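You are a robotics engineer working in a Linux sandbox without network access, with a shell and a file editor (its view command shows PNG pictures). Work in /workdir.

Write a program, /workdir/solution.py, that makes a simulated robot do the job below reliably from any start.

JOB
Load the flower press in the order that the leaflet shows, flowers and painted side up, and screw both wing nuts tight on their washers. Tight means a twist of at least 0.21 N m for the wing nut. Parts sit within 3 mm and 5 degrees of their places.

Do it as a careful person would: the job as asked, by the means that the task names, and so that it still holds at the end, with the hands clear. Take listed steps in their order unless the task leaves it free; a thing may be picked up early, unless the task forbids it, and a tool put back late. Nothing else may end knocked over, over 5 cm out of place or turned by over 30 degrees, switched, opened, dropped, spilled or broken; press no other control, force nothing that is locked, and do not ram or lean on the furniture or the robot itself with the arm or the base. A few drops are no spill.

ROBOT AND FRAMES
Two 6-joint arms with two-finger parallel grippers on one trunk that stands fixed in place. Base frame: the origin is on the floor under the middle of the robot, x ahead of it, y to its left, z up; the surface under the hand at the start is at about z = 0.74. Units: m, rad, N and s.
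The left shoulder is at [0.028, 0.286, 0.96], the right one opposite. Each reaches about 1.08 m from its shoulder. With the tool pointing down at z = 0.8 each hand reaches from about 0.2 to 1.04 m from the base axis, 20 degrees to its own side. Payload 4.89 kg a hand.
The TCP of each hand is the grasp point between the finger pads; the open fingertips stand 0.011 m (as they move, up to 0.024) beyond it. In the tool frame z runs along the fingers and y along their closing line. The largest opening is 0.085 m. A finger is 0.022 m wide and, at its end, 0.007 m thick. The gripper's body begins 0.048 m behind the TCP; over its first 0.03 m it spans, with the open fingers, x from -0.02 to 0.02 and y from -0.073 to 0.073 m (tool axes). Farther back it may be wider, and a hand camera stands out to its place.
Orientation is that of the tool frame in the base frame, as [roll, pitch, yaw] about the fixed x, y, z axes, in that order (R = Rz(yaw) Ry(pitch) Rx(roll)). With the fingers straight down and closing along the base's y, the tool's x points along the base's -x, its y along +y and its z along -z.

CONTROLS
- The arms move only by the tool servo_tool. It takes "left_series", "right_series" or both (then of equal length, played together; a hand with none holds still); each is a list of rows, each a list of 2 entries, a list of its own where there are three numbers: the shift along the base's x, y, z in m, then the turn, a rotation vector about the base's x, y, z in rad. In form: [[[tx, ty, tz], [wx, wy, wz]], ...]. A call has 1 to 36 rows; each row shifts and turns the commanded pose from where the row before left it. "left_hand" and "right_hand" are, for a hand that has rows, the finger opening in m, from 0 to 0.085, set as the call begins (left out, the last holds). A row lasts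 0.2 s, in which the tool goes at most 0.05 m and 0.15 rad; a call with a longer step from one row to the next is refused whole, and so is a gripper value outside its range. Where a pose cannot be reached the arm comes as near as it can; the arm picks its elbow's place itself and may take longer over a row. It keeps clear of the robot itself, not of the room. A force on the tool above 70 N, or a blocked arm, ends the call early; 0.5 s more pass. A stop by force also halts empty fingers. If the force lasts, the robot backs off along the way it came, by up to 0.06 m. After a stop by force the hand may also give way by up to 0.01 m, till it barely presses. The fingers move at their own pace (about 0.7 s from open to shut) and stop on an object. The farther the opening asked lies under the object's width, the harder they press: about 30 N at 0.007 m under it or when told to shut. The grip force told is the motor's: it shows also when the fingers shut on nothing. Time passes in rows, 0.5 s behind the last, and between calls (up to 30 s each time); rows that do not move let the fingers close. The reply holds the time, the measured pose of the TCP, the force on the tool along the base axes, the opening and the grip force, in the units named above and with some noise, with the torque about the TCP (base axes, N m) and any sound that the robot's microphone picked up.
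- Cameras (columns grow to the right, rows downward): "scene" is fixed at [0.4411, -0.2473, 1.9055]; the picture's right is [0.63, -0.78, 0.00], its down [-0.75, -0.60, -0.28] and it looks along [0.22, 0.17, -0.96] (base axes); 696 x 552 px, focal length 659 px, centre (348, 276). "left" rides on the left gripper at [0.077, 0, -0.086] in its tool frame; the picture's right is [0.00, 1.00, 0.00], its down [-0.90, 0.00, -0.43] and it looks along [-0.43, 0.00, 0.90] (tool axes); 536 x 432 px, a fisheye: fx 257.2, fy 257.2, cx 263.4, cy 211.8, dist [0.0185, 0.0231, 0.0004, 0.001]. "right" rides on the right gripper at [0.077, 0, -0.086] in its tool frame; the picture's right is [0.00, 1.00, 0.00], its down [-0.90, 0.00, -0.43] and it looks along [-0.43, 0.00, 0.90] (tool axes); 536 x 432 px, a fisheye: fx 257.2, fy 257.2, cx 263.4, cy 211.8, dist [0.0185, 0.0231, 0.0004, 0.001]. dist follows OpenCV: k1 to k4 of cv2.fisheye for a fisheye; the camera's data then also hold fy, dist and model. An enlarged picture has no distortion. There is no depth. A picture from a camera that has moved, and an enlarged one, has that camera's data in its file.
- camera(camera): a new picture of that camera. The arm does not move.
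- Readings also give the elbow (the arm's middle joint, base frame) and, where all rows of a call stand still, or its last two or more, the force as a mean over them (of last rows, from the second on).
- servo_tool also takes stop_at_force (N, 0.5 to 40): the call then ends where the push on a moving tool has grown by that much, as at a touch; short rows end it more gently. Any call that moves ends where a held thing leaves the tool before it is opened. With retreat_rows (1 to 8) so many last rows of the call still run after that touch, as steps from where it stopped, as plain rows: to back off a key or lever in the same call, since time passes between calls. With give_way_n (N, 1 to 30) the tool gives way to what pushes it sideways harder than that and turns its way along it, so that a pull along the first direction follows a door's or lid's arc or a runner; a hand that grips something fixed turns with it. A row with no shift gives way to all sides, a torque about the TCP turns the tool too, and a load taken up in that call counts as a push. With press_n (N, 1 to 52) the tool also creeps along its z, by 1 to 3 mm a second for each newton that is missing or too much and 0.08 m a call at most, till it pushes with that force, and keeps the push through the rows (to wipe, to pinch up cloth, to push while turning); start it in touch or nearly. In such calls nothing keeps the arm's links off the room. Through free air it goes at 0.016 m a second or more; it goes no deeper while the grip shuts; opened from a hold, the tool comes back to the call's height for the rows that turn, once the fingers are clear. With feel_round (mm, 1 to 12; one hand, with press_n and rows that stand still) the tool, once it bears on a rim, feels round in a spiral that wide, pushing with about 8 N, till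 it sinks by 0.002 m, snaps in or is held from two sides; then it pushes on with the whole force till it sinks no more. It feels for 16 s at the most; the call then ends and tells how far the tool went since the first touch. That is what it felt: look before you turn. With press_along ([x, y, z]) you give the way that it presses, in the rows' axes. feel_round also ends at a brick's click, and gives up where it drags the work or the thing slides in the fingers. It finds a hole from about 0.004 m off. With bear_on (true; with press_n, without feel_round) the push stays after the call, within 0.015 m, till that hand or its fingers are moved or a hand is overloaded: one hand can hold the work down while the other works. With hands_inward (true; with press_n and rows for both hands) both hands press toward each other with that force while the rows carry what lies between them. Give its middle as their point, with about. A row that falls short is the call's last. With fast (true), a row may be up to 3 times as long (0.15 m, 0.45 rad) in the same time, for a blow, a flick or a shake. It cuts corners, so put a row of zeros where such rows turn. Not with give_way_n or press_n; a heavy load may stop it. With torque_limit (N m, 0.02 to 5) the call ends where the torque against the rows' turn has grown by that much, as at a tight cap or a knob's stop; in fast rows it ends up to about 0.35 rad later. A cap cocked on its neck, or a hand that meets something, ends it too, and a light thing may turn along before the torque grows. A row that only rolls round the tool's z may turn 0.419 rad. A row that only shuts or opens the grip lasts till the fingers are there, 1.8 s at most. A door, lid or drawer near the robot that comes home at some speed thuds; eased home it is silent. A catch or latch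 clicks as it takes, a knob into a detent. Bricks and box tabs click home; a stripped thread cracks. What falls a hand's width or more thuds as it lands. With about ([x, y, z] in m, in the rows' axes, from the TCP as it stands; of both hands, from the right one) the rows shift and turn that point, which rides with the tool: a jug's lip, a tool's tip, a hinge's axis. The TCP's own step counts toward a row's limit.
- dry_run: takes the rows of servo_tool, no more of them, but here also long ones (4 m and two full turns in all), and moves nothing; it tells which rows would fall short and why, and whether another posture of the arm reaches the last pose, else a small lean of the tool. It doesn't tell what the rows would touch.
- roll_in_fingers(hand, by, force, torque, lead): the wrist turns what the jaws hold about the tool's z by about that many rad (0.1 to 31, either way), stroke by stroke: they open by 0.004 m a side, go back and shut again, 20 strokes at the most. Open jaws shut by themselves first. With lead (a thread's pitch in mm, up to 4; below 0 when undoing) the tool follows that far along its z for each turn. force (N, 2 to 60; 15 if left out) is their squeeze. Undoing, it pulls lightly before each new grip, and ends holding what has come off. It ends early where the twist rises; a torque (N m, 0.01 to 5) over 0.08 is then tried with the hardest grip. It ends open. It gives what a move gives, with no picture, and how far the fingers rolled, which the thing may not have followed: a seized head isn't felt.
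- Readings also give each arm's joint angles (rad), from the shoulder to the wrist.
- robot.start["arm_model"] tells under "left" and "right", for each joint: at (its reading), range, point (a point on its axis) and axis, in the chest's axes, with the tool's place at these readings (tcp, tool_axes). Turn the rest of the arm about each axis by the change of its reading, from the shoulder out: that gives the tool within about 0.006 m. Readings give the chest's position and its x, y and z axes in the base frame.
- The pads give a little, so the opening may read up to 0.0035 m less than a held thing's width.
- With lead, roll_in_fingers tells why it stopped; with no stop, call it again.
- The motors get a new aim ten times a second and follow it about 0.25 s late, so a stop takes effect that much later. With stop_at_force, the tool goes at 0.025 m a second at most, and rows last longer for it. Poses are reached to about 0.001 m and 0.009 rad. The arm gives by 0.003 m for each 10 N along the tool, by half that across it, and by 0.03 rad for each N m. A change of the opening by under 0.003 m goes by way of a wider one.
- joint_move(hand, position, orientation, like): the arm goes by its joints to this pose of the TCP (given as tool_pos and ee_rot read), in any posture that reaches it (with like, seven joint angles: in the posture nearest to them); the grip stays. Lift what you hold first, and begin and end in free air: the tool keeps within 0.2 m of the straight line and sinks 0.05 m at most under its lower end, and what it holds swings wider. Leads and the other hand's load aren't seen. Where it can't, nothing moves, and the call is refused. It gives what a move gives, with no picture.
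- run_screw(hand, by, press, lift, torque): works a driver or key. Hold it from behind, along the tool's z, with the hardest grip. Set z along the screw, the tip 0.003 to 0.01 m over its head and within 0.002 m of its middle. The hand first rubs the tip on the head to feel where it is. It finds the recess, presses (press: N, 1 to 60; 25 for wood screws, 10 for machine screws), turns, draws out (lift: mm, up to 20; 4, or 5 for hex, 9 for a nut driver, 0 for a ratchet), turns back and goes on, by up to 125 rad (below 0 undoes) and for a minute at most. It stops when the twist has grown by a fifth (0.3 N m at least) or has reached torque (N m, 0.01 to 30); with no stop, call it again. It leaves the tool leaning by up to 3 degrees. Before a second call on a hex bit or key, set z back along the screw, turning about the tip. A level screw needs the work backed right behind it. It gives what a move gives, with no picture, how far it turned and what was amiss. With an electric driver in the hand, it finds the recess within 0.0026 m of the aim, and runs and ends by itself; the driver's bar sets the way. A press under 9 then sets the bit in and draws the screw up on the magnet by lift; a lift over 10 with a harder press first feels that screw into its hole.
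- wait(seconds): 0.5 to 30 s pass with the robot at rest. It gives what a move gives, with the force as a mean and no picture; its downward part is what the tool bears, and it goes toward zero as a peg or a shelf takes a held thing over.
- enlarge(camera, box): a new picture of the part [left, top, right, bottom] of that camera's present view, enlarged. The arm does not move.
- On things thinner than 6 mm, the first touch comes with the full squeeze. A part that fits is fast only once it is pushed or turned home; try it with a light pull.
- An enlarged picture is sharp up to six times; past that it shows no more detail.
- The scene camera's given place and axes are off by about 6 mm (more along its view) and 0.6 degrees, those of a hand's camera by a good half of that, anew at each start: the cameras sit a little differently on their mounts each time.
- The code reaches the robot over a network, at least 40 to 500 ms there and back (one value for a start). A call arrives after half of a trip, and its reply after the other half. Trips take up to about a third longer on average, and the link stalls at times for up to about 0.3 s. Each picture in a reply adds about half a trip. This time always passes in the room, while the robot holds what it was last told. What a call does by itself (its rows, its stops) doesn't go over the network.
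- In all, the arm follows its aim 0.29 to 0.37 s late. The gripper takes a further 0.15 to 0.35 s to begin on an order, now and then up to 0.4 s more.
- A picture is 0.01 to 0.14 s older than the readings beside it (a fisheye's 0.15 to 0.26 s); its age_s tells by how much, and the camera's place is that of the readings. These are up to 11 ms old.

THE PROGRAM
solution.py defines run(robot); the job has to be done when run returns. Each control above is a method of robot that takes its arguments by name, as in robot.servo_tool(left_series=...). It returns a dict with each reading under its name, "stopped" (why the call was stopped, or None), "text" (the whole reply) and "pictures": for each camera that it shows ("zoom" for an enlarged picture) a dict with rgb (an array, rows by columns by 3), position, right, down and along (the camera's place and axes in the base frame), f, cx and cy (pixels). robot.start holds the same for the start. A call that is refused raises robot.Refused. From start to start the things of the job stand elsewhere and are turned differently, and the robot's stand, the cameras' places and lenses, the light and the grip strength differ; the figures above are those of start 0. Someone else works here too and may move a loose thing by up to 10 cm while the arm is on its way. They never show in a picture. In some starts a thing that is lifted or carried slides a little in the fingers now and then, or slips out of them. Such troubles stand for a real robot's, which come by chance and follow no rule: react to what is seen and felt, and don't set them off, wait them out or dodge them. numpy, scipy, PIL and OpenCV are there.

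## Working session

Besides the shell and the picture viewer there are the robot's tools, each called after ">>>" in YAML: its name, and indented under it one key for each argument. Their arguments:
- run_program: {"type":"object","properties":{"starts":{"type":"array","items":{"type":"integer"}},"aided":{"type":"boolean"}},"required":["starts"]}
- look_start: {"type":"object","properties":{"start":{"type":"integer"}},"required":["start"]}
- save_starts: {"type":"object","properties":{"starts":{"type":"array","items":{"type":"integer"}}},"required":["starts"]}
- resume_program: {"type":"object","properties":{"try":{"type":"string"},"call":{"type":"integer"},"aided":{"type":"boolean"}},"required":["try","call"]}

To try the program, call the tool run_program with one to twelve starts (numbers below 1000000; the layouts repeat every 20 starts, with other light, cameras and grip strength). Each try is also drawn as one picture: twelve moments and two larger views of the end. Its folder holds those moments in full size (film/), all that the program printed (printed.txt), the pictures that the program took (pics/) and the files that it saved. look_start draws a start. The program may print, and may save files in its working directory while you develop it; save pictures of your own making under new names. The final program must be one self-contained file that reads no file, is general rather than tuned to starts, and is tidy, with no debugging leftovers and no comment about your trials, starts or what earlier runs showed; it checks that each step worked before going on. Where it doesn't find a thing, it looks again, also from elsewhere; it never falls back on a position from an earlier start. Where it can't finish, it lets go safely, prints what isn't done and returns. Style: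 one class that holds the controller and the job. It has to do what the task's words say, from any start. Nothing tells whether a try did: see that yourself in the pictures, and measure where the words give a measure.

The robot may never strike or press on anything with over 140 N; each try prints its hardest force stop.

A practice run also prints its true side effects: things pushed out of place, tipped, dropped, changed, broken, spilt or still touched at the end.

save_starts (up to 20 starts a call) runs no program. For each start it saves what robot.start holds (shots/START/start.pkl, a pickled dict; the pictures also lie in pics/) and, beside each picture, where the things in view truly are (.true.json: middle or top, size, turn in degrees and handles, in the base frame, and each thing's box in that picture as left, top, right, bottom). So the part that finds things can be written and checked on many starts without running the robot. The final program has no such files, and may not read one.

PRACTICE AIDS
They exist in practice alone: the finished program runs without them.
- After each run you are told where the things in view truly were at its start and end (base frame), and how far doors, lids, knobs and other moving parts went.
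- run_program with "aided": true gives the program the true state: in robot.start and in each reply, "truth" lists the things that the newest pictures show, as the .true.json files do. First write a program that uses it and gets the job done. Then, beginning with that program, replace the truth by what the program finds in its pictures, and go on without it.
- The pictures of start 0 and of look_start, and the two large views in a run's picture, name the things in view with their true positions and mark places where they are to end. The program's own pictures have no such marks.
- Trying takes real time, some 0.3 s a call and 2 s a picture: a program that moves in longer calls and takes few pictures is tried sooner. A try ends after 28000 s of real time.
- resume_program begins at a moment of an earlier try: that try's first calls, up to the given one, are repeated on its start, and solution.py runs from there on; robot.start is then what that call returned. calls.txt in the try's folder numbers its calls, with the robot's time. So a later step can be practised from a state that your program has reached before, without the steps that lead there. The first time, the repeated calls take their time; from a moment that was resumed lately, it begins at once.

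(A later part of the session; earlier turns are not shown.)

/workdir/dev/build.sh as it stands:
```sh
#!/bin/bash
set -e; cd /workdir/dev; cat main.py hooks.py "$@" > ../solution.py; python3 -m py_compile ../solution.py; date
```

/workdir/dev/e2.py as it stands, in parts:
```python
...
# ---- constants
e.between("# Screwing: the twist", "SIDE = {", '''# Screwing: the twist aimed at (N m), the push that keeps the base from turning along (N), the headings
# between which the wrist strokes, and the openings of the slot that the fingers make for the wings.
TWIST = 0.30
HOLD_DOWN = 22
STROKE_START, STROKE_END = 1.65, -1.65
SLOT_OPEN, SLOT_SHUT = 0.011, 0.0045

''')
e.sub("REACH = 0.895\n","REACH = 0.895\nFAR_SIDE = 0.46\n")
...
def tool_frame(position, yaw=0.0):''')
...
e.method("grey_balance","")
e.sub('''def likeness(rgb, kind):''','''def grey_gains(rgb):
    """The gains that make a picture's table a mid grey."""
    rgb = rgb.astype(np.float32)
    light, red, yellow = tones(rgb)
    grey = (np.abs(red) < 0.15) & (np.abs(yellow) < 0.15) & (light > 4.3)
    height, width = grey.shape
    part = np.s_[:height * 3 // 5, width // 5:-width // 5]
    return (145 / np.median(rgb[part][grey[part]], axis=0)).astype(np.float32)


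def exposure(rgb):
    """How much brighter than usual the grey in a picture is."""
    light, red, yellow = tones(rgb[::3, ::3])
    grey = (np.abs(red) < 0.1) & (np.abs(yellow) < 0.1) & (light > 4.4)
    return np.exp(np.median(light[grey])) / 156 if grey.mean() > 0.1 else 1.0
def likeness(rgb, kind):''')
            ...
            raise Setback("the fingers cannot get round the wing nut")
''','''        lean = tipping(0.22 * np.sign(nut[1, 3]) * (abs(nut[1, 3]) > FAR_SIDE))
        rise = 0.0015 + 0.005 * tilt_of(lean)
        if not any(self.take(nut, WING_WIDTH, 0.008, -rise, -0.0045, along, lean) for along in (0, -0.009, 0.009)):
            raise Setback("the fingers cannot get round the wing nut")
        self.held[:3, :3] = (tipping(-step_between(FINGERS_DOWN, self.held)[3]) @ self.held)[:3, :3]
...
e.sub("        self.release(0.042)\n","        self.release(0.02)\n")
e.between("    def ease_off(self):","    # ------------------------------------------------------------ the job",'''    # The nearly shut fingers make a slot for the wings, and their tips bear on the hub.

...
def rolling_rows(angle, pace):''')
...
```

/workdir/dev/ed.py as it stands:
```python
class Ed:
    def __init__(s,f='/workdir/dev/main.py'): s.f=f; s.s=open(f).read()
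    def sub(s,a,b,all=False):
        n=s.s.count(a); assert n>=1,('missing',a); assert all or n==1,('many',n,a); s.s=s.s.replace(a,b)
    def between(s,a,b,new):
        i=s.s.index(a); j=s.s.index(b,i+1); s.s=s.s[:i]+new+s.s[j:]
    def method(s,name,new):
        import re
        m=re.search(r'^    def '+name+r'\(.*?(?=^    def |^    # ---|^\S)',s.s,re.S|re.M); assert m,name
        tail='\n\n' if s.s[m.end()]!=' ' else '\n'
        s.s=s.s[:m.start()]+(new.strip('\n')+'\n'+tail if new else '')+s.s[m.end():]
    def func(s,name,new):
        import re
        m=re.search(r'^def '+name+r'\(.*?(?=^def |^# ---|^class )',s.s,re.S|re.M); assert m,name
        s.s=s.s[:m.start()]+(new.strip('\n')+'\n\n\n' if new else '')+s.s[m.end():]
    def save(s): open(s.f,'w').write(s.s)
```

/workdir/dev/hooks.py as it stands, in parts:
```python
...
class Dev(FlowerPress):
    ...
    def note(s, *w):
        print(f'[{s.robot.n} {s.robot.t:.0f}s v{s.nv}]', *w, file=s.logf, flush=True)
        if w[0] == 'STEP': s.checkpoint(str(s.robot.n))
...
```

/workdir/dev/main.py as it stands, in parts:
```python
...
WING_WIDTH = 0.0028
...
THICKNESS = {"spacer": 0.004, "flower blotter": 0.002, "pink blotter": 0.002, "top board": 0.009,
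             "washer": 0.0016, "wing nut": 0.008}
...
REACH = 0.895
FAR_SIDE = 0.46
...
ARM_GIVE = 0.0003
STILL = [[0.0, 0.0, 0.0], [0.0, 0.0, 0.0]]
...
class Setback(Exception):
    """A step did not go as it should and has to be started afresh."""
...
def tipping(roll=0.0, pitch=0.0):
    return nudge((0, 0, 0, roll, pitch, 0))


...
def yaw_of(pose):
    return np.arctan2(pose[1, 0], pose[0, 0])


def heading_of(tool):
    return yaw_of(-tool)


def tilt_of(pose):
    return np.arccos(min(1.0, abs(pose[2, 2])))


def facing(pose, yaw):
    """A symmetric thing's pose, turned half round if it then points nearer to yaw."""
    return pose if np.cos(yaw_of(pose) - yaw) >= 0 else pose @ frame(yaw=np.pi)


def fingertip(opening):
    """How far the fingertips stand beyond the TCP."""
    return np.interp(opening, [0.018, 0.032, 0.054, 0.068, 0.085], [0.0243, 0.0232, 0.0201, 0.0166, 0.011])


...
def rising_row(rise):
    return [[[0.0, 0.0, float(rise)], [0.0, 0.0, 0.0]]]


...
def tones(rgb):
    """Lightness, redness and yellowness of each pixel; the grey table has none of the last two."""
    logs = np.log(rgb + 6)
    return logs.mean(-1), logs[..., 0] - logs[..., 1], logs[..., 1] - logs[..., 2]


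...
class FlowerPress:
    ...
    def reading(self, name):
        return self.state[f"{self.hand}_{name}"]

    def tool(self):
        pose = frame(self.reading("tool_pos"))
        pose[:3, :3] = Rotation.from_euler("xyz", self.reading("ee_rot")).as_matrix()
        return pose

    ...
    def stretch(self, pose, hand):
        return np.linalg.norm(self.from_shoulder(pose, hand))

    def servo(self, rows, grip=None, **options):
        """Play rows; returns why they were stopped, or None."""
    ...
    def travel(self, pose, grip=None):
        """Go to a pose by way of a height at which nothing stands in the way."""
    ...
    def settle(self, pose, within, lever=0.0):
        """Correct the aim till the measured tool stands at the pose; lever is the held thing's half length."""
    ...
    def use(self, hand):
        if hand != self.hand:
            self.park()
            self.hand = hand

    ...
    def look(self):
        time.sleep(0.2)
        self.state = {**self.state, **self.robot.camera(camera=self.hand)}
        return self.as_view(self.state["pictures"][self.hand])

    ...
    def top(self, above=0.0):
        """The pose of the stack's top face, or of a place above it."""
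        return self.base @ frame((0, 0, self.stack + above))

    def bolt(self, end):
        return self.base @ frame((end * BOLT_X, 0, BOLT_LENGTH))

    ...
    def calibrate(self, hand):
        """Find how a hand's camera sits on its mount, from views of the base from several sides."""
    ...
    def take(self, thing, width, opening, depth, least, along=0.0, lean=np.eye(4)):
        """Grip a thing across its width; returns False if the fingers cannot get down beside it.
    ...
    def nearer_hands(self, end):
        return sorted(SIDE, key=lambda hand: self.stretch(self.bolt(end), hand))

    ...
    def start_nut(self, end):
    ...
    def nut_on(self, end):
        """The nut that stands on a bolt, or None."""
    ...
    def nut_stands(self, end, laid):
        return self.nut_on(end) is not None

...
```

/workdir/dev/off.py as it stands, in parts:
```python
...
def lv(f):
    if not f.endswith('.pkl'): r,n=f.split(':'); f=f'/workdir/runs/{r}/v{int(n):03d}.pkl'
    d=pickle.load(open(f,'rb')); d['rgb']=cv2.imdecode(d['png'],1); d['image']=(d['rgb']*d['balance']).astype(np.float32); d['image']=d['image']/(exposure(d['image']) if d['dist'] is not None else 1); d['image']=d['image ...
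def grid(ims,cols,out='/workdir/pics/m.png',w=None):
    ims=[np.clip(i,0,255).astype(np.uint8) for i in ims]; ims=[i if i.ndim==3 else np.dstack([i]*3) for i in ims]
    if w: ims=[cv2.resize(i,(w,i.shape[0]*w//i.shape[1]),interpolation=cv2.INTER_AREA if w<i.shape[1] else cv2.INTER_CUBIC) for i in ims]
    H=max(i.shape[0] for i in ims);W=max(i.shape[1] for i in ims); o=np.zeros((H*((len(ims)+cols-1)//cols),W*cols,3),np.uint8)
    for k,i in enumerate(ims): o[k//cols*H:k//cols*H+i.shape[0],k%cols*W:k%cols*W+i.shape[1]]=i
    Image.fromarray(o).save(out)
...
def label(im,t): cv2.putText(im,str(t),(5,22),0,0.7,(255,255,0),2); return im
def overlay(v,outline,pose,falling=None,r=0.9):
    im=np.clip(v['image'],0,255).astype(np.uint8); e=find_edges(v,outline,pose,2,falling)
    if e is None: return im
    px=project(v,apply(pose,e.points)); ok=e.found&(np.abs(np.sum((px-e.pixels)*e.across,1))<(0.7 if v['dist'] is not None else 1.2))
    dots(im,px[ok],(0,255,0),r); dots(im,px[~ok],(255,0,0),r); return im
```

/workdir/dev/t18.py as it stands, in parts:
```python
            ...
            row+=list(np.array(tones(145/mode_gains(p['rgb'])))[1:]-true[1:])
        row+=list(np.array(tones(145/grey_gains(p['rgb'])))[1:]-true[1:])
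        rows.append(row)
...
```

```bash
cd /workdir/dev; cat > e4.py <<'EOF'
from ed import Ed
e=Ed()
e.func('grey_gains','''
def grey_gains(rgb):
    """The gains that make a picture's table a mid grey: the commonest hue, cooler ones preferred to wood."""
    height, width = rgb.shape[:2]
    part = rgb[:height * 3 // 5, width // 5:-width // 5].astype(np.float32)
    light, red, yellow = tones(part)
    bright = light > 4.3
    hues = np.linspace(-0.3, 0.3, 61)
    counts = np.histogram2d(red[bright], yellow[bright], [np.r_[hues - 0.005, 0.305]] * 2)[0]
    counts = cv2.GaussianBlur(counts, (0, 0), 1.5) * np.exp(-(hues[:, None] + hues) / 0.2)
    row, column = np.unravel_index(counts.argmax(), counts.shape)
    grey = bright & (np.hypot(red - hues[row], yellow - hues[column]) < 0.06)
    return (145 / np.median(part[grey], axis=0)).astype(np.float32)
''')
e.between('# Screwing: the twist aimed','SIDE = {','''# Screwing: the twist aimed at (N m), the push that keeps the base from turning along (N), the headings
# between which the wrist strokes, and the opening at which the fingers pass round the wings.
TWIST = 0.34
HOLD_DOWN = 22
STROKE_START, STROKE_END = 1.75, -1.65
ROUND_WINGS = 0.044

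''')
e.sub('''        lean = tipping(0.22 * np.sign(nut[1, 3]) * (abs(nut[1, 3]) > FAR_SIDE))
        rise = 0.0015 + 0.005 * tilt_of(lean)
        if not any(self.take(nut, WING_WIDTH, 0.008, -rise, -0.0045, along, lean) for along in (0, -0.009, 0.009)):
''','''        slant = np.clip(5 * (abs(nut[1, 3]) - FAR_SIDE), 0, 0.45)
        lean, rise, opening = tipping(slant * np.sign(nut[1, 3])), 0.0015 + 0.005 * slant, 0.008 + 0.007 * slant
        if not any(self.take(nut, WING_WIDTH, opening, -rise, -0.0045, along, lean) for along in (0, -0.009, 0.009)):
''')
e.between('    # The nearly shut fingers make a slot','    # ------------------------------------------------------------ the job','''    # The fingers shut on the bolt's end, so that they make a slot for the wings, and their tips bear on the hub.

    def above_seat(self):
        """How far the fingertips stand above the hub of a nut that sits on its washer."""
        return self.tool()[2, 3] - fingertip(0) - self.top(THICKNESS["washer"] + THICKNESS["wing nut"])[2, 3]

    def stroke(self, hard):
        """Shut the fingers and turn the nut on; returns after what angle its twist stopped the turn, or None."""
        heading = heading_of(self.tool())
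        opening, press, limit, pace = (0.0, HOLD_DOWN, TWIST, 0.15) if hard else (0.0045, 6, 0.14, 0.415)
        stopped = self.servo([STILL] * 4 + rolling_rows(STROKE_END - heading, pace), opening,
                             press_n=press, torque_limit=limit)
        self.note("stroke", hard, round(self.above_seat(), 4), self.reading("tool_pos"), round(heading, 2), round(heading_of(self.tool()), 2), self.reading("width"), self.reading("wrist_force"), self.reading("wrist_torque"))
        if not -0.002 < self.above_seat() < 0.009 or self.reading("width") > 0.0095:
            raise Setback("the fingers are not on the wing nut's hub")
        return heading - heading_of(self.tool()) if "torque" in (stopped or "") else None

    def leave_wings(self, back=0.0):
        """Take back the push, open the fingers and roll them back round the wings."""
        ease = ARM_GIVE * max(self.reading("wrist_force")[2], 0)
        if self.servo(rising_row(ease + 0.0005) + [STILL] * 3 + rolling_rows(back, 0.415), ROUND_WINGS):
            raise Setback(self.state["stopped"])

    def screw_down(self, end):
        """Run a nut down in half turns, and turn it on, the base held down, till its twist stops the hand at once."""
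        if self.stretch(self.bolt(end), self.hand) > REACH - 0.03:
            self.use(self.nearer_hands(end)[0])
        nut = self.nut_on(end)
        if nut is None:
            raise Setback("the wing nut does not stand on its bolt")
        slot = tool_frame(nut[:3, 3] + (0, 0, fingertip(0) + 0.0015), yaw_of(facing(nut, 0.1)))
        self.travel(slot, ROUND_WINGS)
        hard = self.above_seat() < 0.003
        for _ in range(24):
            self.settle(slot, 0.0007)
            turned = self.stroke(hard)
            height, hub = self.above_seat(), self.tool()[:3, 3]
            wings = heading_of(self.tool()) + max(self.reading("width") - WING_WIDTH, 0) / 0.022
            tight = hard and turned is not None and turned < 0.45
            wings += np.pi * (wings + np.pi < STROKE_START and not tight)
            self.leave_wings(wings - heading_of(self.tool()))
            if tight:
                break
            hard = hard or turned is not None or height < 0.002
            slot = tool_frame(np.r_[slot[:2, 3], hub[2] + 0.0015], wings)
        else:
            raise Setback("the wing nut does not get tight")
        if height > 0.0015:
            raise Setback("the wing nut binds above its washer")

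''')
e.save()
EOF
python3 e4.py; cat > x7.py <<'EOF'
def script(d):
    d.calibrate('right')
    for k, (x, y, z) in enumerate(((0.5, -0.40, 1.0), (0.7, -0.40, 1.1))):
        d.travel(tool_frame((x, y, z), -1.5) @ tipping(0, -0.5)); d.look()
    d.travel(tool_frame((0.6, -0.3, 1.0)))
    d.start_nut(1)
    d.note('stands', d.nut_stands(1, True))
EOF
./build.sh x7.py
```

```text
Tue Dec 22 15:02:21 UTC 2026
```

>>> run_program:
  starts: [100,116,115,110]
  aided: true

```text
start 100: the program ran to its end; ended at 267 s after 132 calls; force stops 0; side effects: press nut b is still touched; picture: runs/018_start100/film.png
truly, at the start (base frame, m): flower press base middle [0.777, -0.057, 0.77], turned 37.0 degrees; corrugated spacer middle [0.726, 0.104, 0.764], turned -3.0 degrees; flower blotter middle [0.73, 0.182, 0.763], turned -3.0 degrees; pink blotter middle [0.719, -0.217, 0.763], turned -2.0 degrees; corrugated spacer middle [0.716, -0.295, 0.764], turned -2.0 degrees; flower blotter middle [0.709, -0.451, 0.763], turned -2.0 degrees; pink blotter middle [0.739, 0.338, 0.763], turned -3.0 degrees; corrugated spacer middle [0.735, 0.26, 0.764], turned -3.0 degrees; press top board middle [0.713, -0.373, 0.767], turned -2.0 degrees; washer middle [0.609, 0.128, 0.762], turned -93.0 degrees; washer middle [0.6, -0.229, 0.762], turned -92.0 degrees; wing nut middle [0.741, 0.455, 0.749], turned -106.0 degrees; wing nut middle [0.768, -0.568, 0.749], turned -155.0 degrees; spacer tray middle [0.692, -0.333, 0.753], turned -92.0 degrees; blotter tray middle [0.711, 0.222, 0.753], turned -93.0 degrees
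truly, at the end (base frame, m): flower press base middle [0.777, -0.058, 0.77], turned 36.0 degrees; corrugated spacer middle [0.726, 0.104, 0.764], turned -3.0 degrees; flower blotter middle [0.73, 0.182, 0.763], turned -3.0 degrees; pink blotter middle [0.719, -0.217, 0.763], turned -2.0 degrees; corrugated spacer middle [0.716, -0.295, 0.764], turned -2.0 degrees; flower blotter middle [0.709, -0.451, 0.763], turned -2.0 degrees; pink blotter middle [0.739, 0.338, 0.763], turned -3.0 degrees; corrugated spacer middle [0.735, 0.26, 0.764], turned -3.0 degrees; press top board middle [0.713, -0.373, 0.767], turned -2.0 degrees; washer middle [0.609, 0.128, 0.762], turned -93.0 degrees; washer middle [0.6, -0.229, 0.762], turned -92.0 degrees; wing nut middle [0.741, 0.455, 0.749], turned -106.0 degrees; wing nut middle [0.878, -0.081, 0.824], turned 126.0 degrees; flower press leaflet middle [1.0, -0.016, 0.873], turned -88.0 degrees; spacer tray middle [0.692, -0.333, 0.753], turned -92.0 degrees; blotter tray middle [0.711, 0.222, 0.753], turned -93.0 degrees
EXC 
  File "solution.py", line 987, in start_nut
    self.thread_small("wing nut", end, tip)
    ~~~~~~~~~~~~~~~~~^^^^^^^^^^^^^^^^^^^^^^
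  File "solution.py", line 957, in thread_small
    raise Setback(f"the {kind} does not go onto the bolt")
<run_path>.Setback: the wing nut does not go onto the bolt

start 116: the program ran to its end; ended at 89 s after 57 calls; force stops 0; side effects: none; picture: runs/018_start116/film.png
truly, at the start (base frame, m): flower press base middle [0.688, -0.11, 0.77], turned -78.0 degrees; corrugated spacer middle [0.749, 0.108, 0.764], turned 8.0 degrees; flower blotter middle [0.739, 0.185, 0.763], turned 8.0 degrees; pink blotter middle [0.749, -0.274, 0.763], turned 1.0 degrees; corrugated spacer middle [0.75, -0.352, 0.764], turned 1.0 degrees; flower blotter middle [0.753, -0.508, 0.763], turned 1.0 degrees; pink blotter middle [0.719, 0.34, 0.763], turned 8.0 degrees; corrugated spacer middle [0.729, 0.263, 0.764], turned 8.0 degrees; press top board middle [0.752, -0.43, 0.767], turned 1.0 degrees; washer middle [0.63, 0.109, 0.762], turned -82.0 degrees; washer middle [0.631, -0.293, 0.762], turned -89.0 degrees; wing nut middle [0.52, 0.08, 0.749], turned 140.0 degrees; wing nut middle [0.756, -0.62, 0.749], turned -36.0 degrees; spacer tray middle [0.729, -0.391, 0.753], turned -89.0 degrees; blotter tray middle [0.712, 0.221, 0.753], turned -82.0 degrees
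truly, at the end (base frame, m): flower press base middle [0.689, -0.111, 0.77], turned -77.0 degrees; corrugated spacer middle [0.749, 0.108, 0.764], turned 8.0 degrees; flower blotter middle [0.739, 0.185, 0.763], turned 8.0 degrees; pink blotter middle [0.749, -0.274, 0.763], turned 1.0 degrees; corrugated spacer middle [0.75, -0.352, 0.764], turned 1.0 degrees; flower blotter middle [0.753, -0.508, 0.763], turned 1.0 degrees; pink blotter middle [0.719, 0.34, 0.763], turned 8.0 degrees; corrugated spacer middle [0.729, 0.263, 0.764], turned 8.0 degrees; press top board middle [0.752, -0.43, 0.767], turned 1.0 degrees; washer middle [0.63, 0.109, 0.762], turned -82.0 degrees; washer middle [0.631, -0.293, 0.762], turned -89.0 degrees; wing nut middle [0.52, 0.08, 0.749], turned 140.0 degrees; wing nut middle [0.705, -0.18, 0.802], turned -31.0 degrees; flower press leaflet middle [0.992, -0.113, 0.873], turned -87.0 degrees; spacer tray middle [0.729, -0.391, 0.753], turned -89.0 degrees; blotter tray middle [0.712, 0.221, 0.753], turned -82.0 degrees

start 115: the program ran to its end; ended at 113 s after 63 calls; force stops 0; side effects: none; picture: runs/018_start115/film.png
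truly, at the start (base frame, m): flower press base middle [0.755, -0.013, 0.77], turned -177.0 degrees; corrugated spacer middle [0.734, 0.15, 0.764], turned 3.0 degrees; flower blotter middle [0.73, 0.228, 0.763], turned 3.0 degrees; pink blotter middle [0.713, -0.192, 0.763], turned -1.0 degrees; corrugated spacer middle [0.712, -0.27, 0.764], turned -1.0 degrees; flower blotter middle [0.709, -0.426, 0.763], turned -1.0 degrees; pink blotter middle [0.722, 0.384, 0.763], turned 3.0 degrees; corrugated spacer middle [0.726, 0.306, 0.764], turned 3.0 degrees; press top board middle [0.71, -0.348, 0.767], turned -1.0 degrees; washer middle [0.616, 0.161, 0.762], turned -87.0 degrees; washer middle [0.595, -0.207, 0.762], turned -91.0 degrees; wing nut middle [0.542, -0.034, 0.749], turned 112.0 degrees; wing nut middle [0.774, -0.556, 0.749], turned 87.0 degrees; blotter tray middle [0.706, 0.266, 0.753], turned -87.0 degrees; spacer tray middle [0.689, -0.308, 0.753], turned -91.0 degrees
truly, at the end (base frame, m): flower press base middle [0.755, -0.013, 0.77], turned -177.0 degrees; corrugated spacer middle [0.734, 0.15, 0.764], turned 3.0 degrees; flower blotter middle [0.73, 0.228, 0.763], turned 3.0 degrees; pink blotter middle [0.713, -0.192, 0.763], turned -1.0 degrees; corrugated spacer middle [0.712, -0.27, 0.764], turned -1.0 degrees; flower blotter middle [0.709, -0.426, 0.763], turned -1.0 degrees; pink blotter middle [0.722, 0.384, 0.763], turned 3.0 degrees; corrugated spacer middle [0.726, 0.306, 0.764], turned 3.0 degrees; press top board middle [0.71, -0.348, 0.767], turned -1.0 degrees; washer middle [0.616, 0.161, 0.762], turned -87.0 degrees; washer middle [0.595, -0.207, 0.762], turned -91.0 degrees; wing nut middle [0.542, -0.034, 0.749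], turned 112.0 degrees; wing nut middle [0.816, -0.039, 0.762], turned 5.0 degrees; flower press leaflet middle [1.019, 0.031, 0.873], turned -107.0 degrees; spacer tray middle [0.689, -0.308, 0.753], turned -91.0 degrees; blotter tray middle [0.706, 0.266, 0.753], turned -87.0 degrees

start 110: the program ran to its end; ended at 101 s after 57 calls; force stops 0; side effects: none; picture: runs/018_start110/film.png
truly, at the start (base frame, m): flower press base middle [0.573, -0.051, 0.77], turned -87.0 degrees; corrugated spacer middle [0.608, 0.132, 0.764], turned 8.0 degrees; flower blotter middle [0.597, 0.209, 0.763], turned 8.0 degrees; pink blotter middle [0.562, -0.213, 0.763], turned 1.0 degrees; corrugated spacer middle [0.563, -0.291, 0.764], turned 1.0 degrees; flower blotter middle [0.565, -0.447, 0.763], turned 1.0 degrees; pink blotter middle [0.574, 0.364, 0.763], turned 8.0 degrees; corrugated spacer middle [0.585, 0.286, 0.764], turned 8.0 degrees; press top board middle [0.564, -0.369, 0.767], turned 1.0 degrees; washer middle [0.489, 0.132, 0.762], turned -82.0 degrees; washer middle [0.444, -0.232, 0.762], turned -89.0 degrees; wing nut middle [0.469, -0.011, 0.749], turned -130.0 degrees; wing nut middle [0.609, -0.553, 0.749], turned 81.0 degrees; blotter tray middle [0.569, 0.245, 0.753], turned -82.0 degrees; spacer tray middle [0.542, -0.33, 0.753], turned -89.0 degrees; flower press leaflet middle [0.87, -0.01, 0.873], turned -101.0 degrees
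truly, at the end (base frame, m): flower press base middle [0.572, -0.062, 0.77], turned -88.0 degrees; corrugated spacer middle [0.608, 0.132, 0.764], turned 8.0 degrees; flower blotter middle [0.597, 0.209, 0.763], turned 8.0 degrees; pink blotter middle [0.562, -0.213, 0.763], turned 1.0 degrees; corrugated spacer middle [0.563, -0.291, 0.764], turned 1.0 degrees; flower blotter middle [0.565, -0.447, 0.763], turned 1.0 degrees; pink blotter middle [0.574, 0.364, 0.763], turned 8.0 degrees; corrugated spacer middle [0.585, 0.286, 0.764], turned 8.0 degrees; press top board middle [0.564, -0.369, 0.767], turned 1.0 degrees; washer middle [0.489, 0.132, 0.762], turned -82.0 degrees; washer middle [0.444, -0.232, 0.762], turned -89.0 degrees; wing nut middle [0.469, -0.011, 0.749], turned -130.0 degrees; wing nut middle [0.574, -0.132, 0.802], turned 93.0 degrees; flower press leaflet middle [0.87, -0.01, 0.873], turned -101.0 degrees; spacer tray middle [0.542, -0.33, 0.753], turned -89.0 degrees; blotter tray middle [0.569, 0.245, 0.753], turned -82.0 degrees
```

```bash
cd /workdir/runs; for s in 100 116 115 110; do echo == $s; sed -n '/calibration/,$p' 018_start$s/log.txt | grep -v "base \[\|wing nut \[(\|board\|^ \|Trace" | sed 's/stopped: stopped in//; s/| left_tool.*//; s/; the c.*\[/ [/' | cut -c1-170 | head -30; done; cd ../dev; python3 - <<'EOF'
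from off import *
import glob
ims=[label(lv(f'018_start100:{n}')['rgb'].copy(),n) for n in (9,10)]
for s in (100,116,115,110):
    for f in sorted(glob.glob(f'/workdir/runs/018_start{s}/v*.pkl')):
        v=lv(f)
        if 'measure_held' in v['by'] and v['dist'] is None:
            im=overlay(v,held_nut_outline,v['tool']@v['held'],r=2); ims.append(label(im,f'{s}:{f[-7:-4]}')); print(s,truth if 0 else [(t['centre'],t['yaw'],t['tilt']) for t in v['truth'] if 'nut' in t['name']],(v['tool']@v['held'])[:3,3]); break
grid(ims,3)
EOF
```

```text
== 100
[17 27s v8] calibration right [ 0.8   1.74  4.04 -1.    2.15  8.14  2.   -3.36  0.   -4.49] median miss 0.10636663295652043 0.9981981981981982
[27 47s v13] small wing nut [ 0.768  -0.5678  0.748 ] 0.428 support 0.95
[30 53s v15] bolt [ 0.8337 -0.0156  0.8005] [-0.02 -0.13 -0.  ] support 1.0
[33 59s v17] small wing nut [ 0.7682 -0.5676  0.7481] 0.427 support 0.96
[37 67s v17] settled 3 [-0.9  0.1 -0.4  3.4  0.5  4.8]
[38 69s v17] take short -0.0003 along 0 lean 0.45
[39 71s v17] grip 0.0028 35.9 [0.8, -0.1, 1.0] [-1.77  0.   26.49]
[40 76s v17] TEXT right hand out of reach, approached as far as the arm can: row 20 (row 20: joint 3 at its end (1 is at the shoulder); short by 0.011 m and 0.0 rad)
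[42 76s v19] held [-1.77 -0.   26.49] [  -1. -178.  -36.] support 0.0
[45 80s v21] bolt [ 0.8336 -0.0155  0.8005] [-0.03 -0.22 -0.  ] support 1.0
[46 84s v21] TEXT right hand out of reach, approached as far as the arm can: row 9 (row 9: joint 3 at its end (1 is at the shoulder); short by 0.008 m and 0.122 rad)
[48 84s v23] held [-1.77  0.   26.49] [  -1. -178.  -36.] support 0.0
[49 87s v23] TEXT right hand out of reach, approached as far as the arm can: row 4 (row 4: joint 3 at its end (1 is at the shoulder); short by 0.005 m and 0.07 rad)
[50 89s v23] TEXT right hand out of reach, approached as far as the arm can: row 1 (row 1: joint 3 at its end (1 is at the shoulder); short by 0.003 m and 0.035 rad)
[54 94s v23] TEXT right hand out of reach, approached as far as the arm can: row 1 (row 1: joint 3 at its end (1 is at the shoulder); short by 0.006 m and 0.017 rad)
[55 95s v23] TEXT right hand out of reach, approached as far as the arm can: row 1 (row 1: joint 3 at its end (1 is at the shoulder); short by 0.003 m and 0.0 rad)
[56 96s v23] TEXT right hand out of reach, approached as far as the arm can: row 1 (row 1: joint 3 at its end (1 is at the shoulder); short by 0.003 m and 0.0 rad)
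[56 96s v23] settled 7 [ 3.1  0.7  1.  -7.3  2.6 -3.6]
[57 98s v23]  row 4 (right hand): the force on the tool changed by as much as was asked; the  [0.833, -0.0154, 0.8346]
[57 98s v23] in: short 0.0072
[58 115s v23] TEXT right hand out of reach, approached as far as the arm can: row 1 (row 1: joint 3 at its end (1 is at the shoulder); short by 0.0 m and 0.0 rad)
[58 115s v23] felt: short 0.007 [0.2, -1.6, 3.3] t: 115.2 
[59 117s v23] TEXT right hand out of reach, approached as far as the arm can: row 5 (row 5: joint 3 at its end (1 is at the shoulder); short by 0.005 m and 0.0 rad)
[62 120s v25] bolt [ 0.8339 -0.0167  0.8005] [ 0.11 -0.26 -0.  ] support 1.0
[63 124s v25] TEXT right hand out of reach, approached as far as the arm can: row 9 (row 9: joint 3 at its end (1 is at the shoulder); short by 0.008 m and 0.122 rad)
[65 124s v27] held [-1.77 -0.   26.49] [  -1. -178.  -36.] support 0.0
[68 128s v29] bolt [ 0.834  -0.0168  0.8005] [-0.02 -0.34 -0.  ] support 1.0
[69 132s v29] TEXT right hand out of reach, approached as far as the arm can: row 8 (row 8: joint 3 at its end (1 is at the shoulder); short by 0.008 m and 0.122 rad)
[71 132s v31] held [-1.77 -0.   26.49] [  -1. -178.  -36.] support 0.0
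[72 135s v31] TEXT right hand out of reach, approached as far as the arm can: row 4 (row 4: joint 3 at its end (1 is at the shoulder); short by 0.005 m and 0.07 rad)
== 116
[17 26s v8] calibration right [-1.86  0.6  -6.3   1.38 10.38 -3.83  0.27 -1.79  0.    7.57] median miss 0.08563016924699121 0.994661921708185
[27 44s v13] small wing nut [ 0.7493 -0.5072  0.7585] -1.547 support 0.18
[30 47s v15] small wing nut [ 0.7567 -0.6202  0.7486] -0.633 support 0.95
[33 51s v17] bolt [ 0.7035 -0.1796  0.8005] [-0.09  0.2  -0.  ] support 1.0
[36 55s v19] small wing nut [ 0.7565 -0.6201  0.7484] -0.633 support 0.95
[38 61s v19] settled 1 [-0.2  0.5 -0.1 -1.3  3.1 -1.7]
[39 63s v19] take short 0.0006 along 0 lean 0.45
[40 64s v19] grip 0.0031 17.1 [0.2, 0.8, -0.4] [-0.02  0.   28.47]
[43 69s v21] held [ 1.25  0.04 33.25] [ -1. 260.  49.] support 0.33
[46 72s v23] bolt [ 0.7032 -0.1795  0.8005] [-0.01  0.06 -0.  ] support 1.0
[49 76s v25] held [-0.24 -0.01 27.65] [ -2. 260.  49.] support 0.5
[50 77s v25] settled 1 [ 0.3 -0.4 -0.  -2.5  1.5  0.3]
[51 79s v25]  row 3 (right hand): the force on the tool changed by as much as was asked; the  [0.6965, -0.1747, 0.8358]
[51 79s v25] in: short 0.0081
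[52 83s v25]  row 1 (right hand): it sank and bears again, or is held from two sides [0.6981, -0.1754, 0.8296]
[52 83s v25] felt: short 0.0019 [0.3, 0.2, -0.1] t: 83.1 
[57 88s v27] small wing nut [ 0.7051 -0.1803  0.8011] -0.543 support 0.94
[57 88s v27] stands True
== 115
[17 24s v8] calibration right [ 2.73 -0.33  5.23  0.49  0.86  1.57  3.03 -1.84  0.   -2.4 ] median miss 0.08658614793667518 0.993517017828201
[27 43s v13] small wing nut [ 0.7007 -0.4238  0.7378] -1.485 support 0.16
[30 49s v15] small wing nut [ 0.7737 -0.556   0.7481] -1.624 support 0.96
[33 56s v17] bolt [ 0.8245 -0.0097  0.8005] [-0.12  0.05  0.  ] support 1.0
[36 62s v19] small wing nut [ 0.7739 -0.5563  0.7484] -1.623 support 0.94
[38 70s v19] settled 1 [-0.  -0.3 -0.8  2.5 -2.7 -3.4]
[39 72s v19] take short 0.0004 along 0 lean 0.45
[40 74s v19] grip 0.0027 39.3 [0.1, 0.8, -0.2] [-0.72  0.   28.86]
[41 79s v19] TEXT right hand out of reach, approached as far as the arm can: row 19 (row 19: joint 3 at its end (1 is at the shoulder); short by 0.01 m and 0.0 rad)
[43 79s v21] held [-0.58 -0.   29.14] [ -0. 452.  -9.] support 0.5
[46 82s v23] bolt [ 0.8246 -0.0096  0.8005] [-0.1 -0.1 -0. ] support 1.0
[47 85s v23] TEXT right hand out of reach, approached as far as the arm can: row 8 (row 8: joint 3 at its end (1 is at the shoulder); short by 0.011 m and 0.0 rad)
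[49 85s v25] held [-0.5  -0.   29.31] [ -0. 452.  -9.] support 0.5
[50 87s v25] TEXT right hand out of reach, approached as far as the arm can: row 1 (row 1: joint 3 at its end (1 is at the shoulder); short by 0.01 m and 0.017 rad)
[51 88s v25] TEXT right hand out of reach, approached as far as the arm can: row 1 (row 1: joint 3 at its end (1 is at the shoulder); short by 0.005 m and 0.0 rad)
[52 89s v25] TEXT right hand out of reach, approached as far as the arm can: row 1 (row 1: joint 3 at its end (1 is at the shoulder); short by 0.005 m and 0.017 rad)
[53 90s v25] TEXT right hand out of reach, approached as far as the arm can: row 1 (row 1: joint 3 at its end (1 is at the shoulder); short by 0.003 m and 0.017 rad)
[54 91s v25] TEXT right hand out of reach, approached as far as the arm can: row 1 (row 1: joint 3 at its end (1 is at the shoulder); short by 0.004 m and 0.017 rad)
[56 93s v25] TEXT right hand out of reach, approached as far as the arm can: row 1 (row 1: joint 3 at its end (1 is at the shoulder); short by 0.004 m and 0.017 rad)
[57 94s v25] TEXT right hand out of reach, approached as far as the arm can: row 1 (row 1: joint 3 at its end (1 is at the shoulder); short by 0.005 m and 0.0 rad)
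[57 94s v25] settled 7 [ 3.5  2.9  0.3 -5.4  5.6 -1.1]
[58 96s v25]  row 4 (right hand): the force on the tool changed by as much as was asked; the  [0.8202, 0.0012, 0.8349]
[58 96s v25] in: short 0.0078
[59 108s v25]  row 1 (right hand): it sank and bears again, or is held from two sides [0.819, -0.0089, 0.8273]
[59 108s v25] felt: short 0.0002 [-1.5, -0.5, 0.6] t: 108.0 
[63 113s v26] wing nut []
[63 113s v26] stands False
== 110
[17 25s v8] calibration right [ -3.83  -4.12  -1.96   0.37   5.77 -11.02   3.74  -4.38   0.    11.53] median miss 0.09456878404571376 0.9909584086799277
[27 42s v13] small wing nut [ 0.5597 -0.4443  0.7468] -1.545 support 0.15
[30 46s v15] small wing nut [ 0.6091 -0.5529  0.7481] 1.421 support 0.95
[33 50s v17] bolt [ 0.5758 -0.1208  0.8005] [-0.15  0.08 -0.  ] support 1.0
[36 54s v19] small wing nut [ 0.6092 -0.553   0.7482] 1.422 support 0.95
[38 62s v19] settled 1 [-0.2  0.3  0.6  0.8  2.7 -2.5]
[39 64s v19] take short 0.0 along 0 lean 0.45
[40 65s v19] grip 0.0025 28.8 [0.1, -0.1, 0.1] [ 0.24  0.   27.91]
[43 70s v21] held [ 0.91 -0.01 29.31] [  1. 445. -22.] support 0.5
[46 74s v23] bolt [ 0.576  -0.1209  0.8005] [-0.11 -0.01 -0.  ] support 1.0
[49 79s v25] held [ 0.78 -0.01 29.03] [  1. 445. -22.] support 0.56
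[50 80s v25] settled 1 [-0.1  0.4 -0.3  0.2 -4.4 -3.2]
[51 82s v25]  row 4 (right hand): the force on the tool changed by as much as was asked; the  [0.575, -0.11, 0.8319]
[51 82s v25] in: short 0.0044
[52 94s v25] felt: short -0.0008 [-3.2, -0.2, 3.1] t: 94.1 
[57 100s v27] small wing nut [ 0.5738 -0.1318  0.8008] -1.514 support 0.98
[57 100s v27] stands True
100 [([0.741, 0.455, 0.749], -106.0, 0), ([0.834, -0.026, 0.821], -159.0, 4)] [ 0.8343 -0.0257  0.8186]
116 [([0.52, 0.08, 0.749], 140.0, 0), ([0.703, -0.181, 0.818], -31.0, 7)] [ 0.7031 -0.1807  0.8153]
115 [([0.542, -0.034, 0.749], 112.0, 0), ([0.823, -0.021, 0.825], 94.0, 2)] [ 0.8233 -0.0209  0.8238]
110 [([0.469, -0.011, 0.749], -130.0, 0), ([0.576, -0.122, 0.825], 93.0, 1)] [ 0.5759 -0.1214  0.8244]
```

View /workdir/pics/m.png

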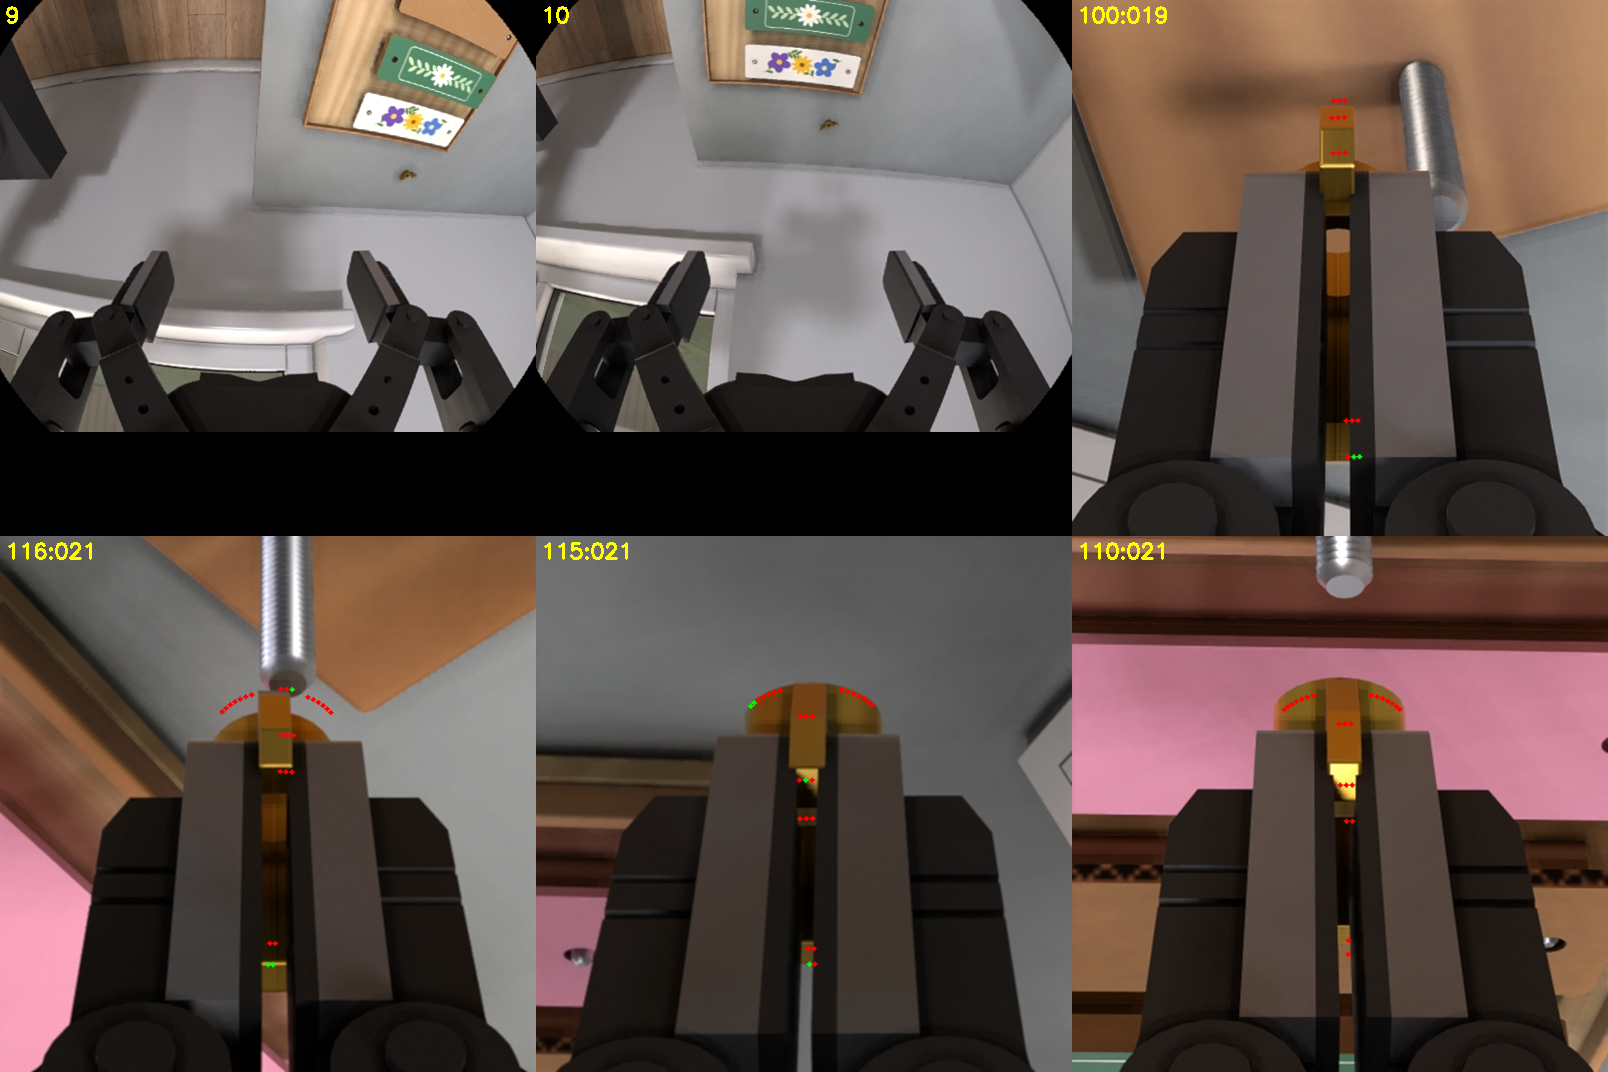

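```bash
cd /workdir/runs
for s in 20 21 26 27 29 30 34 35 36; do echo == $s; sed -n '/STEP washer 1/,/STEP tightening/p' 016_start$s/log.txt | grep "STEP\|in: short\|felt\|held\|sank\|stands\|SETBACK the part\|no wing" | sed 's/stopped: stopped in//; s/t: [0-9].*//; s/; the c.*\[/ [/; s/^\[[0-9]* \([0-9]*s\) v[0-9]*\]/\1/; s/it sank and bears again, or is held from two sides/SANK/; s/row . (.* hand)://; s/support/s/' | cut -c1-90 | tr '\n' ';' | sed 's/; *\([0-9]*s STEP\)/\n\1/g'; echo; done
```

```text
== 20
268s STEP washer 1;292s held [ 0.53  0.   13.83] [2. 2. 2.] s 0.27;295s in: short 0.0069;300s   SANK [0.8347, -0.0155, 0.8097];300s felt: short -0.0009 [-0.3, -0.3, 1.1] 
306s STEP washer 2;338s held [ 0.24 -0.   16.99] [-13.   3.  -2.] s 0.9;342s in: short 0.0003
348s STEP setting on wing nut 1;
== 21
415s STEP washer 1;443s SETBACK the part has slipped out of the fingers;483s held [-0.18 -0.   16.04] [ 3.  3. -2.] s 0.66;487s in: short 0.0011
494s STEP washer 2;
== 26
309s STEP washer 1;335s SETBACK the part has slipped out of the fingers;377s held [-0.58  0.   16.76] [6. 0. 4.] s 0.9;388s in: short 0.0074;406s felt: short 0.0062 [-1.0, -1.2, 2.8] ;416s held [-0.58  0.01 15.43] [8. 0. 4.] s 0.46;427s in: short 0.0078;446s   SANK [0.8255, -0.0968, 0.8098];446s felt: short -0.0002 [1.0, -0.9, -0.3] 
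453s STEP washer 2;
== 27
324s STEP washer 1;347s SETBACK the part has slipped out of the fingers;380s held [-0.69 -0.   15.28] [12. -7. -1.] s 0.94;383s in: short 0.0066;402s felt: short -0.0002 [-2.9, -0.4, 2.8] 
407s STEP washer 2;
== 29
308s STEP washer 1;332s held [-0.26 -0.   16.69] [-4. -0.  2.] s 0.93;336s in: short 0.0066;340s   SANK [0.6885, -0.0448, 0.8099];340s felt: short -0.0014 [0.3, -0.6, -0.2] 
346s STEP washer 2;376s held [ 0.6  0.  17.6] [-15.   2.   4.] s 0.89;379s in: short 0.0073;383s   SANK [0.5509, -0.0693, 0.8094];383s felt: short -0.0028 [-2.3, 1.9, 5.2] 
391s STEP setting on wing nut 1;416s held [-2.33  0.   25.86] [-0.  1. -3.] s 0.75;420s in: short 0.0001
425s STEP setting on wing nut 2;480s held [-1.15  0.   27.  ] [-0. -5.  4.] s 0.5;487s held [-1.15 -0.   26.48] [-0. -5.  4.] s 0.44;490s in: short 0.0082;494s   SANK [0.5488, -0.0682, 0.828];494s felt: short 0.0005 [0.4, -0.7, -0.3] 
499s STEP tightening wing nut 2;
== 30
288s STEP washer 1;322s held [-0.39 -0.   16.58] [ 3. -0.  4.] s 0.91;326s in: short -0.0008
332s STEP washer 2;390s held [ 1.    0.   16.44] [-2. -2. -2.] s 0.78;394s in: short 0.0072;397s   SANK [0.572, 0.0183, 0.8095];397s felt: short -0.0015 [-0.7, -0.3, 0.7] 
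404s STEP setting on wing nut 1;433s held [ 0.34  0.   27.4 ] [ -0. 223.  -0.] s 0.78;436s in: short 0.0082;440s   SANK [0.5763, -0.1163, 0.8288];440s felt: short 0.001 [1.0, 0.1, 1.0] 
446s STEP setting on wing nut 2;470s held [-0.54 -0.   26.21] [ 0. -3. -1.] s 0.0;474s in: short 0.0003
478s STEP tightening wing nut 2;
== 34
284s STEP washer 1;306s held [ 0.07 -0.   16.96] [16. -2.  7.] s 0.93;310s in: short -0.0004
317s STEP washer 2;343s held [-0.18  0.   17.85] [7. 0. 5.] s 0.77;346s in: short 0.0001
352s STEP setting on wing nut 1;379s held [-0.96 -0.   25.41] [-0.  0. -2.] s 0.75;382s in: short 0.0002
389s STEP setting on wing nut 2;446s held [ 0.39  0.   25.53] [-1. -5. -1.] s 0.5;450s in: short -0.0
457s STEP tightening wing nut 2;
== 35
306s STEP washer 1;331s held [ 0.84 -0.   16.56] [16.  4. -6.] s 0.93;335s in: short -0.0002
342s STEP washer 2;373s held [ 0.29 -0.   16.23] [-3.  0. -8.] s 0.86;383s held [ 0.29  0.   16.44] [-9.  0. -8.] s 0.88;386s in: short -0.0008
394s STEP setting on wing nut 1;442s held [-9.08 -0.   29.78] [  0. 220.  -6.] s 0.0;446s in: short 0.0079;451s   SANK [0.8222, 0.0051, 0.828];451s felt: short -0.0001 [0.4, 0.2, 0.5] 
455s STEP setting on wing nut 2;496s held [ 0.31  0.   25.14] [ 0. -4.  2.] s 0.72;502s in: short 0.0002;509s SETBACK the part is not in its place;608s SETBACK no wing nut is in sight
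612s STEP tightening wing nut 2;
== 36
340s STEP washer 1;372s held [ 0.18  0.   16.54] [12.  4.  0.] s 0.91;376s in: short 0.0066;380s   SANK [0.7031, -0.1768, 0.8096];380s felt: short -0.0015 [-0.2, -0.2, 0.3] 
387s STEP washer 2;423s held [ 0.72  0.   16.8 ] [-7.  0. -7.] s 0.36;428s in: short 0.0073;437s   SANK [0.6764, -0.0371, 0.8096];437s felt: short -0.0009 [1.7, -0.4, 0.9] 
444s STEP setting on wing nut 1;702s held [-9.    0.   30.39] [ -0. 173.   5.] s 0.0;706s in: short 0.0067;724s   SANK [0.6916, -0.1678, 0.8285];724s felt: short -0.0009 [0.3, 3.3, 1.4] 
730s STEP setting on wing nut 2;782s held [ 0.3   0.   27.09] [-1.  0. -7.] s 0.72;786s in: short -0.0009
792s STEP tightening wing nut 2;
```

```bash
cd /workdir/runs; grep -h "^\[3[2-9][0-9] [56]" 016_start35/log.txt | grep "wing nut\|SETB" | cut -c1-170 | sed -n 1,30p; grep -h "wing nut \[(" 016_*/log.txt 011_*/log.txt | grep -o "\], [-0-9.]*, [0-9.]*)\]\?" >/dev/null; cd ../dev; python3 - <<'EOF'
from off import *
ims=[]
for n in (110,111,112,141,142):
    v=lv(f'016_start35:{n}'); print(n,v['by'][-3:])
    ims.append(label(v['image'].clip(0,255).astype(np.uint8),n))
ims.append(likeness(lv('016_start35:111')['image'],'wing nut')*255)
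grid(ims,3)
EOF
```

```text
[324 509s v111] wing nut [([0.687, -0.018], -1.26, 0.37)]
[325 509s v112] small wing nut [ 0.6846 -0.0165  0.8135] -1.248 support 0.41
[325 509s v112] SETBACK the part is not in its place
[329 514s v113] wing nut [([0.687, -0.017], -1.26, 0.35)]
[330 514s v114] small wing nut [ 0.6847 -0.0163  0.8137] -1.232 support 0.47
[333 520s v115] wing nut [([0.696, 0.036], -1.57, 0.63), ([0.708, 0.028], 0.52, 0.42), ([0.809, -0.42], -1.57, 0.37)]
[335 524s v116] wing nut []
[337 526s v117] wing nut []
[339 530s v118] wing nut []
[342 536s v119] wing nut [([0.717, 0.11], 0.0, 0.25), ([0.822, 0.359], -1.57, 0.25), ([0.818, 0.413], -1.57, 0.21)]
[344 541s v120] wing nut []
[346 544s v121] wing nut []
[348 546s v122] wing nut []
[351 552s v123] wing nut [([0.842, 0.035], 1.31, 0.6), ([0.681, 0.026], -1.31, 0.41), ([0.851, 0.022], 0.0, 0.37)]
[353 556s v124] wing nut []
[355 559s v125] wing nut [([0.677, -0.013], -1.26, 0.25)]
[357 561s v126] wing nut [([0.69, -0.023], -1.36, 0.56), ([0.677, 0.004], -1.15, 0.29), ([0.677, -0.025], 0.31, 0.18)]
[359 562s v127] wing nut [([0.68, -0.012], -1.26, 0.22), ([0.664, -0.002], 0.0, 0.12), ([0.691, -0.039], -1.15, 0.09)]
[360 562s v128] small wing nut [ 0.6778 -0.0102  0.6984] -1.241 support 0.41
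[362 566s v129] wing nut [([0.817, 0.001], 0.84, 0.14)]
[365 573s v130] wing nut [([0.846, -0.056], -1.31, 0.59), ([0.686, -0.061], -1.31, 0.49), ([0.855, -0.043], 0.26, 0.23)]
[367 577s v131] wing nut [([0.689, -0.022], -1.57, 0.15)]
[369 579s v132] wing nut [([0.688, -0.023], -1.47, 0.33), ([0.673, 0.007], -1.05, 0.19), ([0.669, -0.01], 0.73, 0.12)]
[370 579s v133] small wing nut [ 0.6864 -0.0212  0.7436] -1.534 support 0.25
[373 586s v134] wing nut [([0.81, -0.3], -1.57, 0.47), ([0.636, -0.191], -1.57, 0.33), ([0.634, -0.423], -1.57, 0.29)]
[375 590s v135] wing nut []
[377 592s v136] wing nut []
[379 595s v137] wing nut []
[382 601s v138] wing nut [([0.65, 0.3], -1.57, 0.26), ([0.659, 0.145], -1.57, 0.23), ([0.659, 0.37], 0.0, 0.14)]
[384 605s v139] wing nut []
110 ['thread_small', 'measure_held', 'look_closely']
111 ['look_over', 'look_from', 'look']
112 ['nut_on', 'fit_small', 'look_closely']
141 ['look_over', 'look_from', 'look']
142 ['nut_on', 'fit_small', 'look_closely']
```

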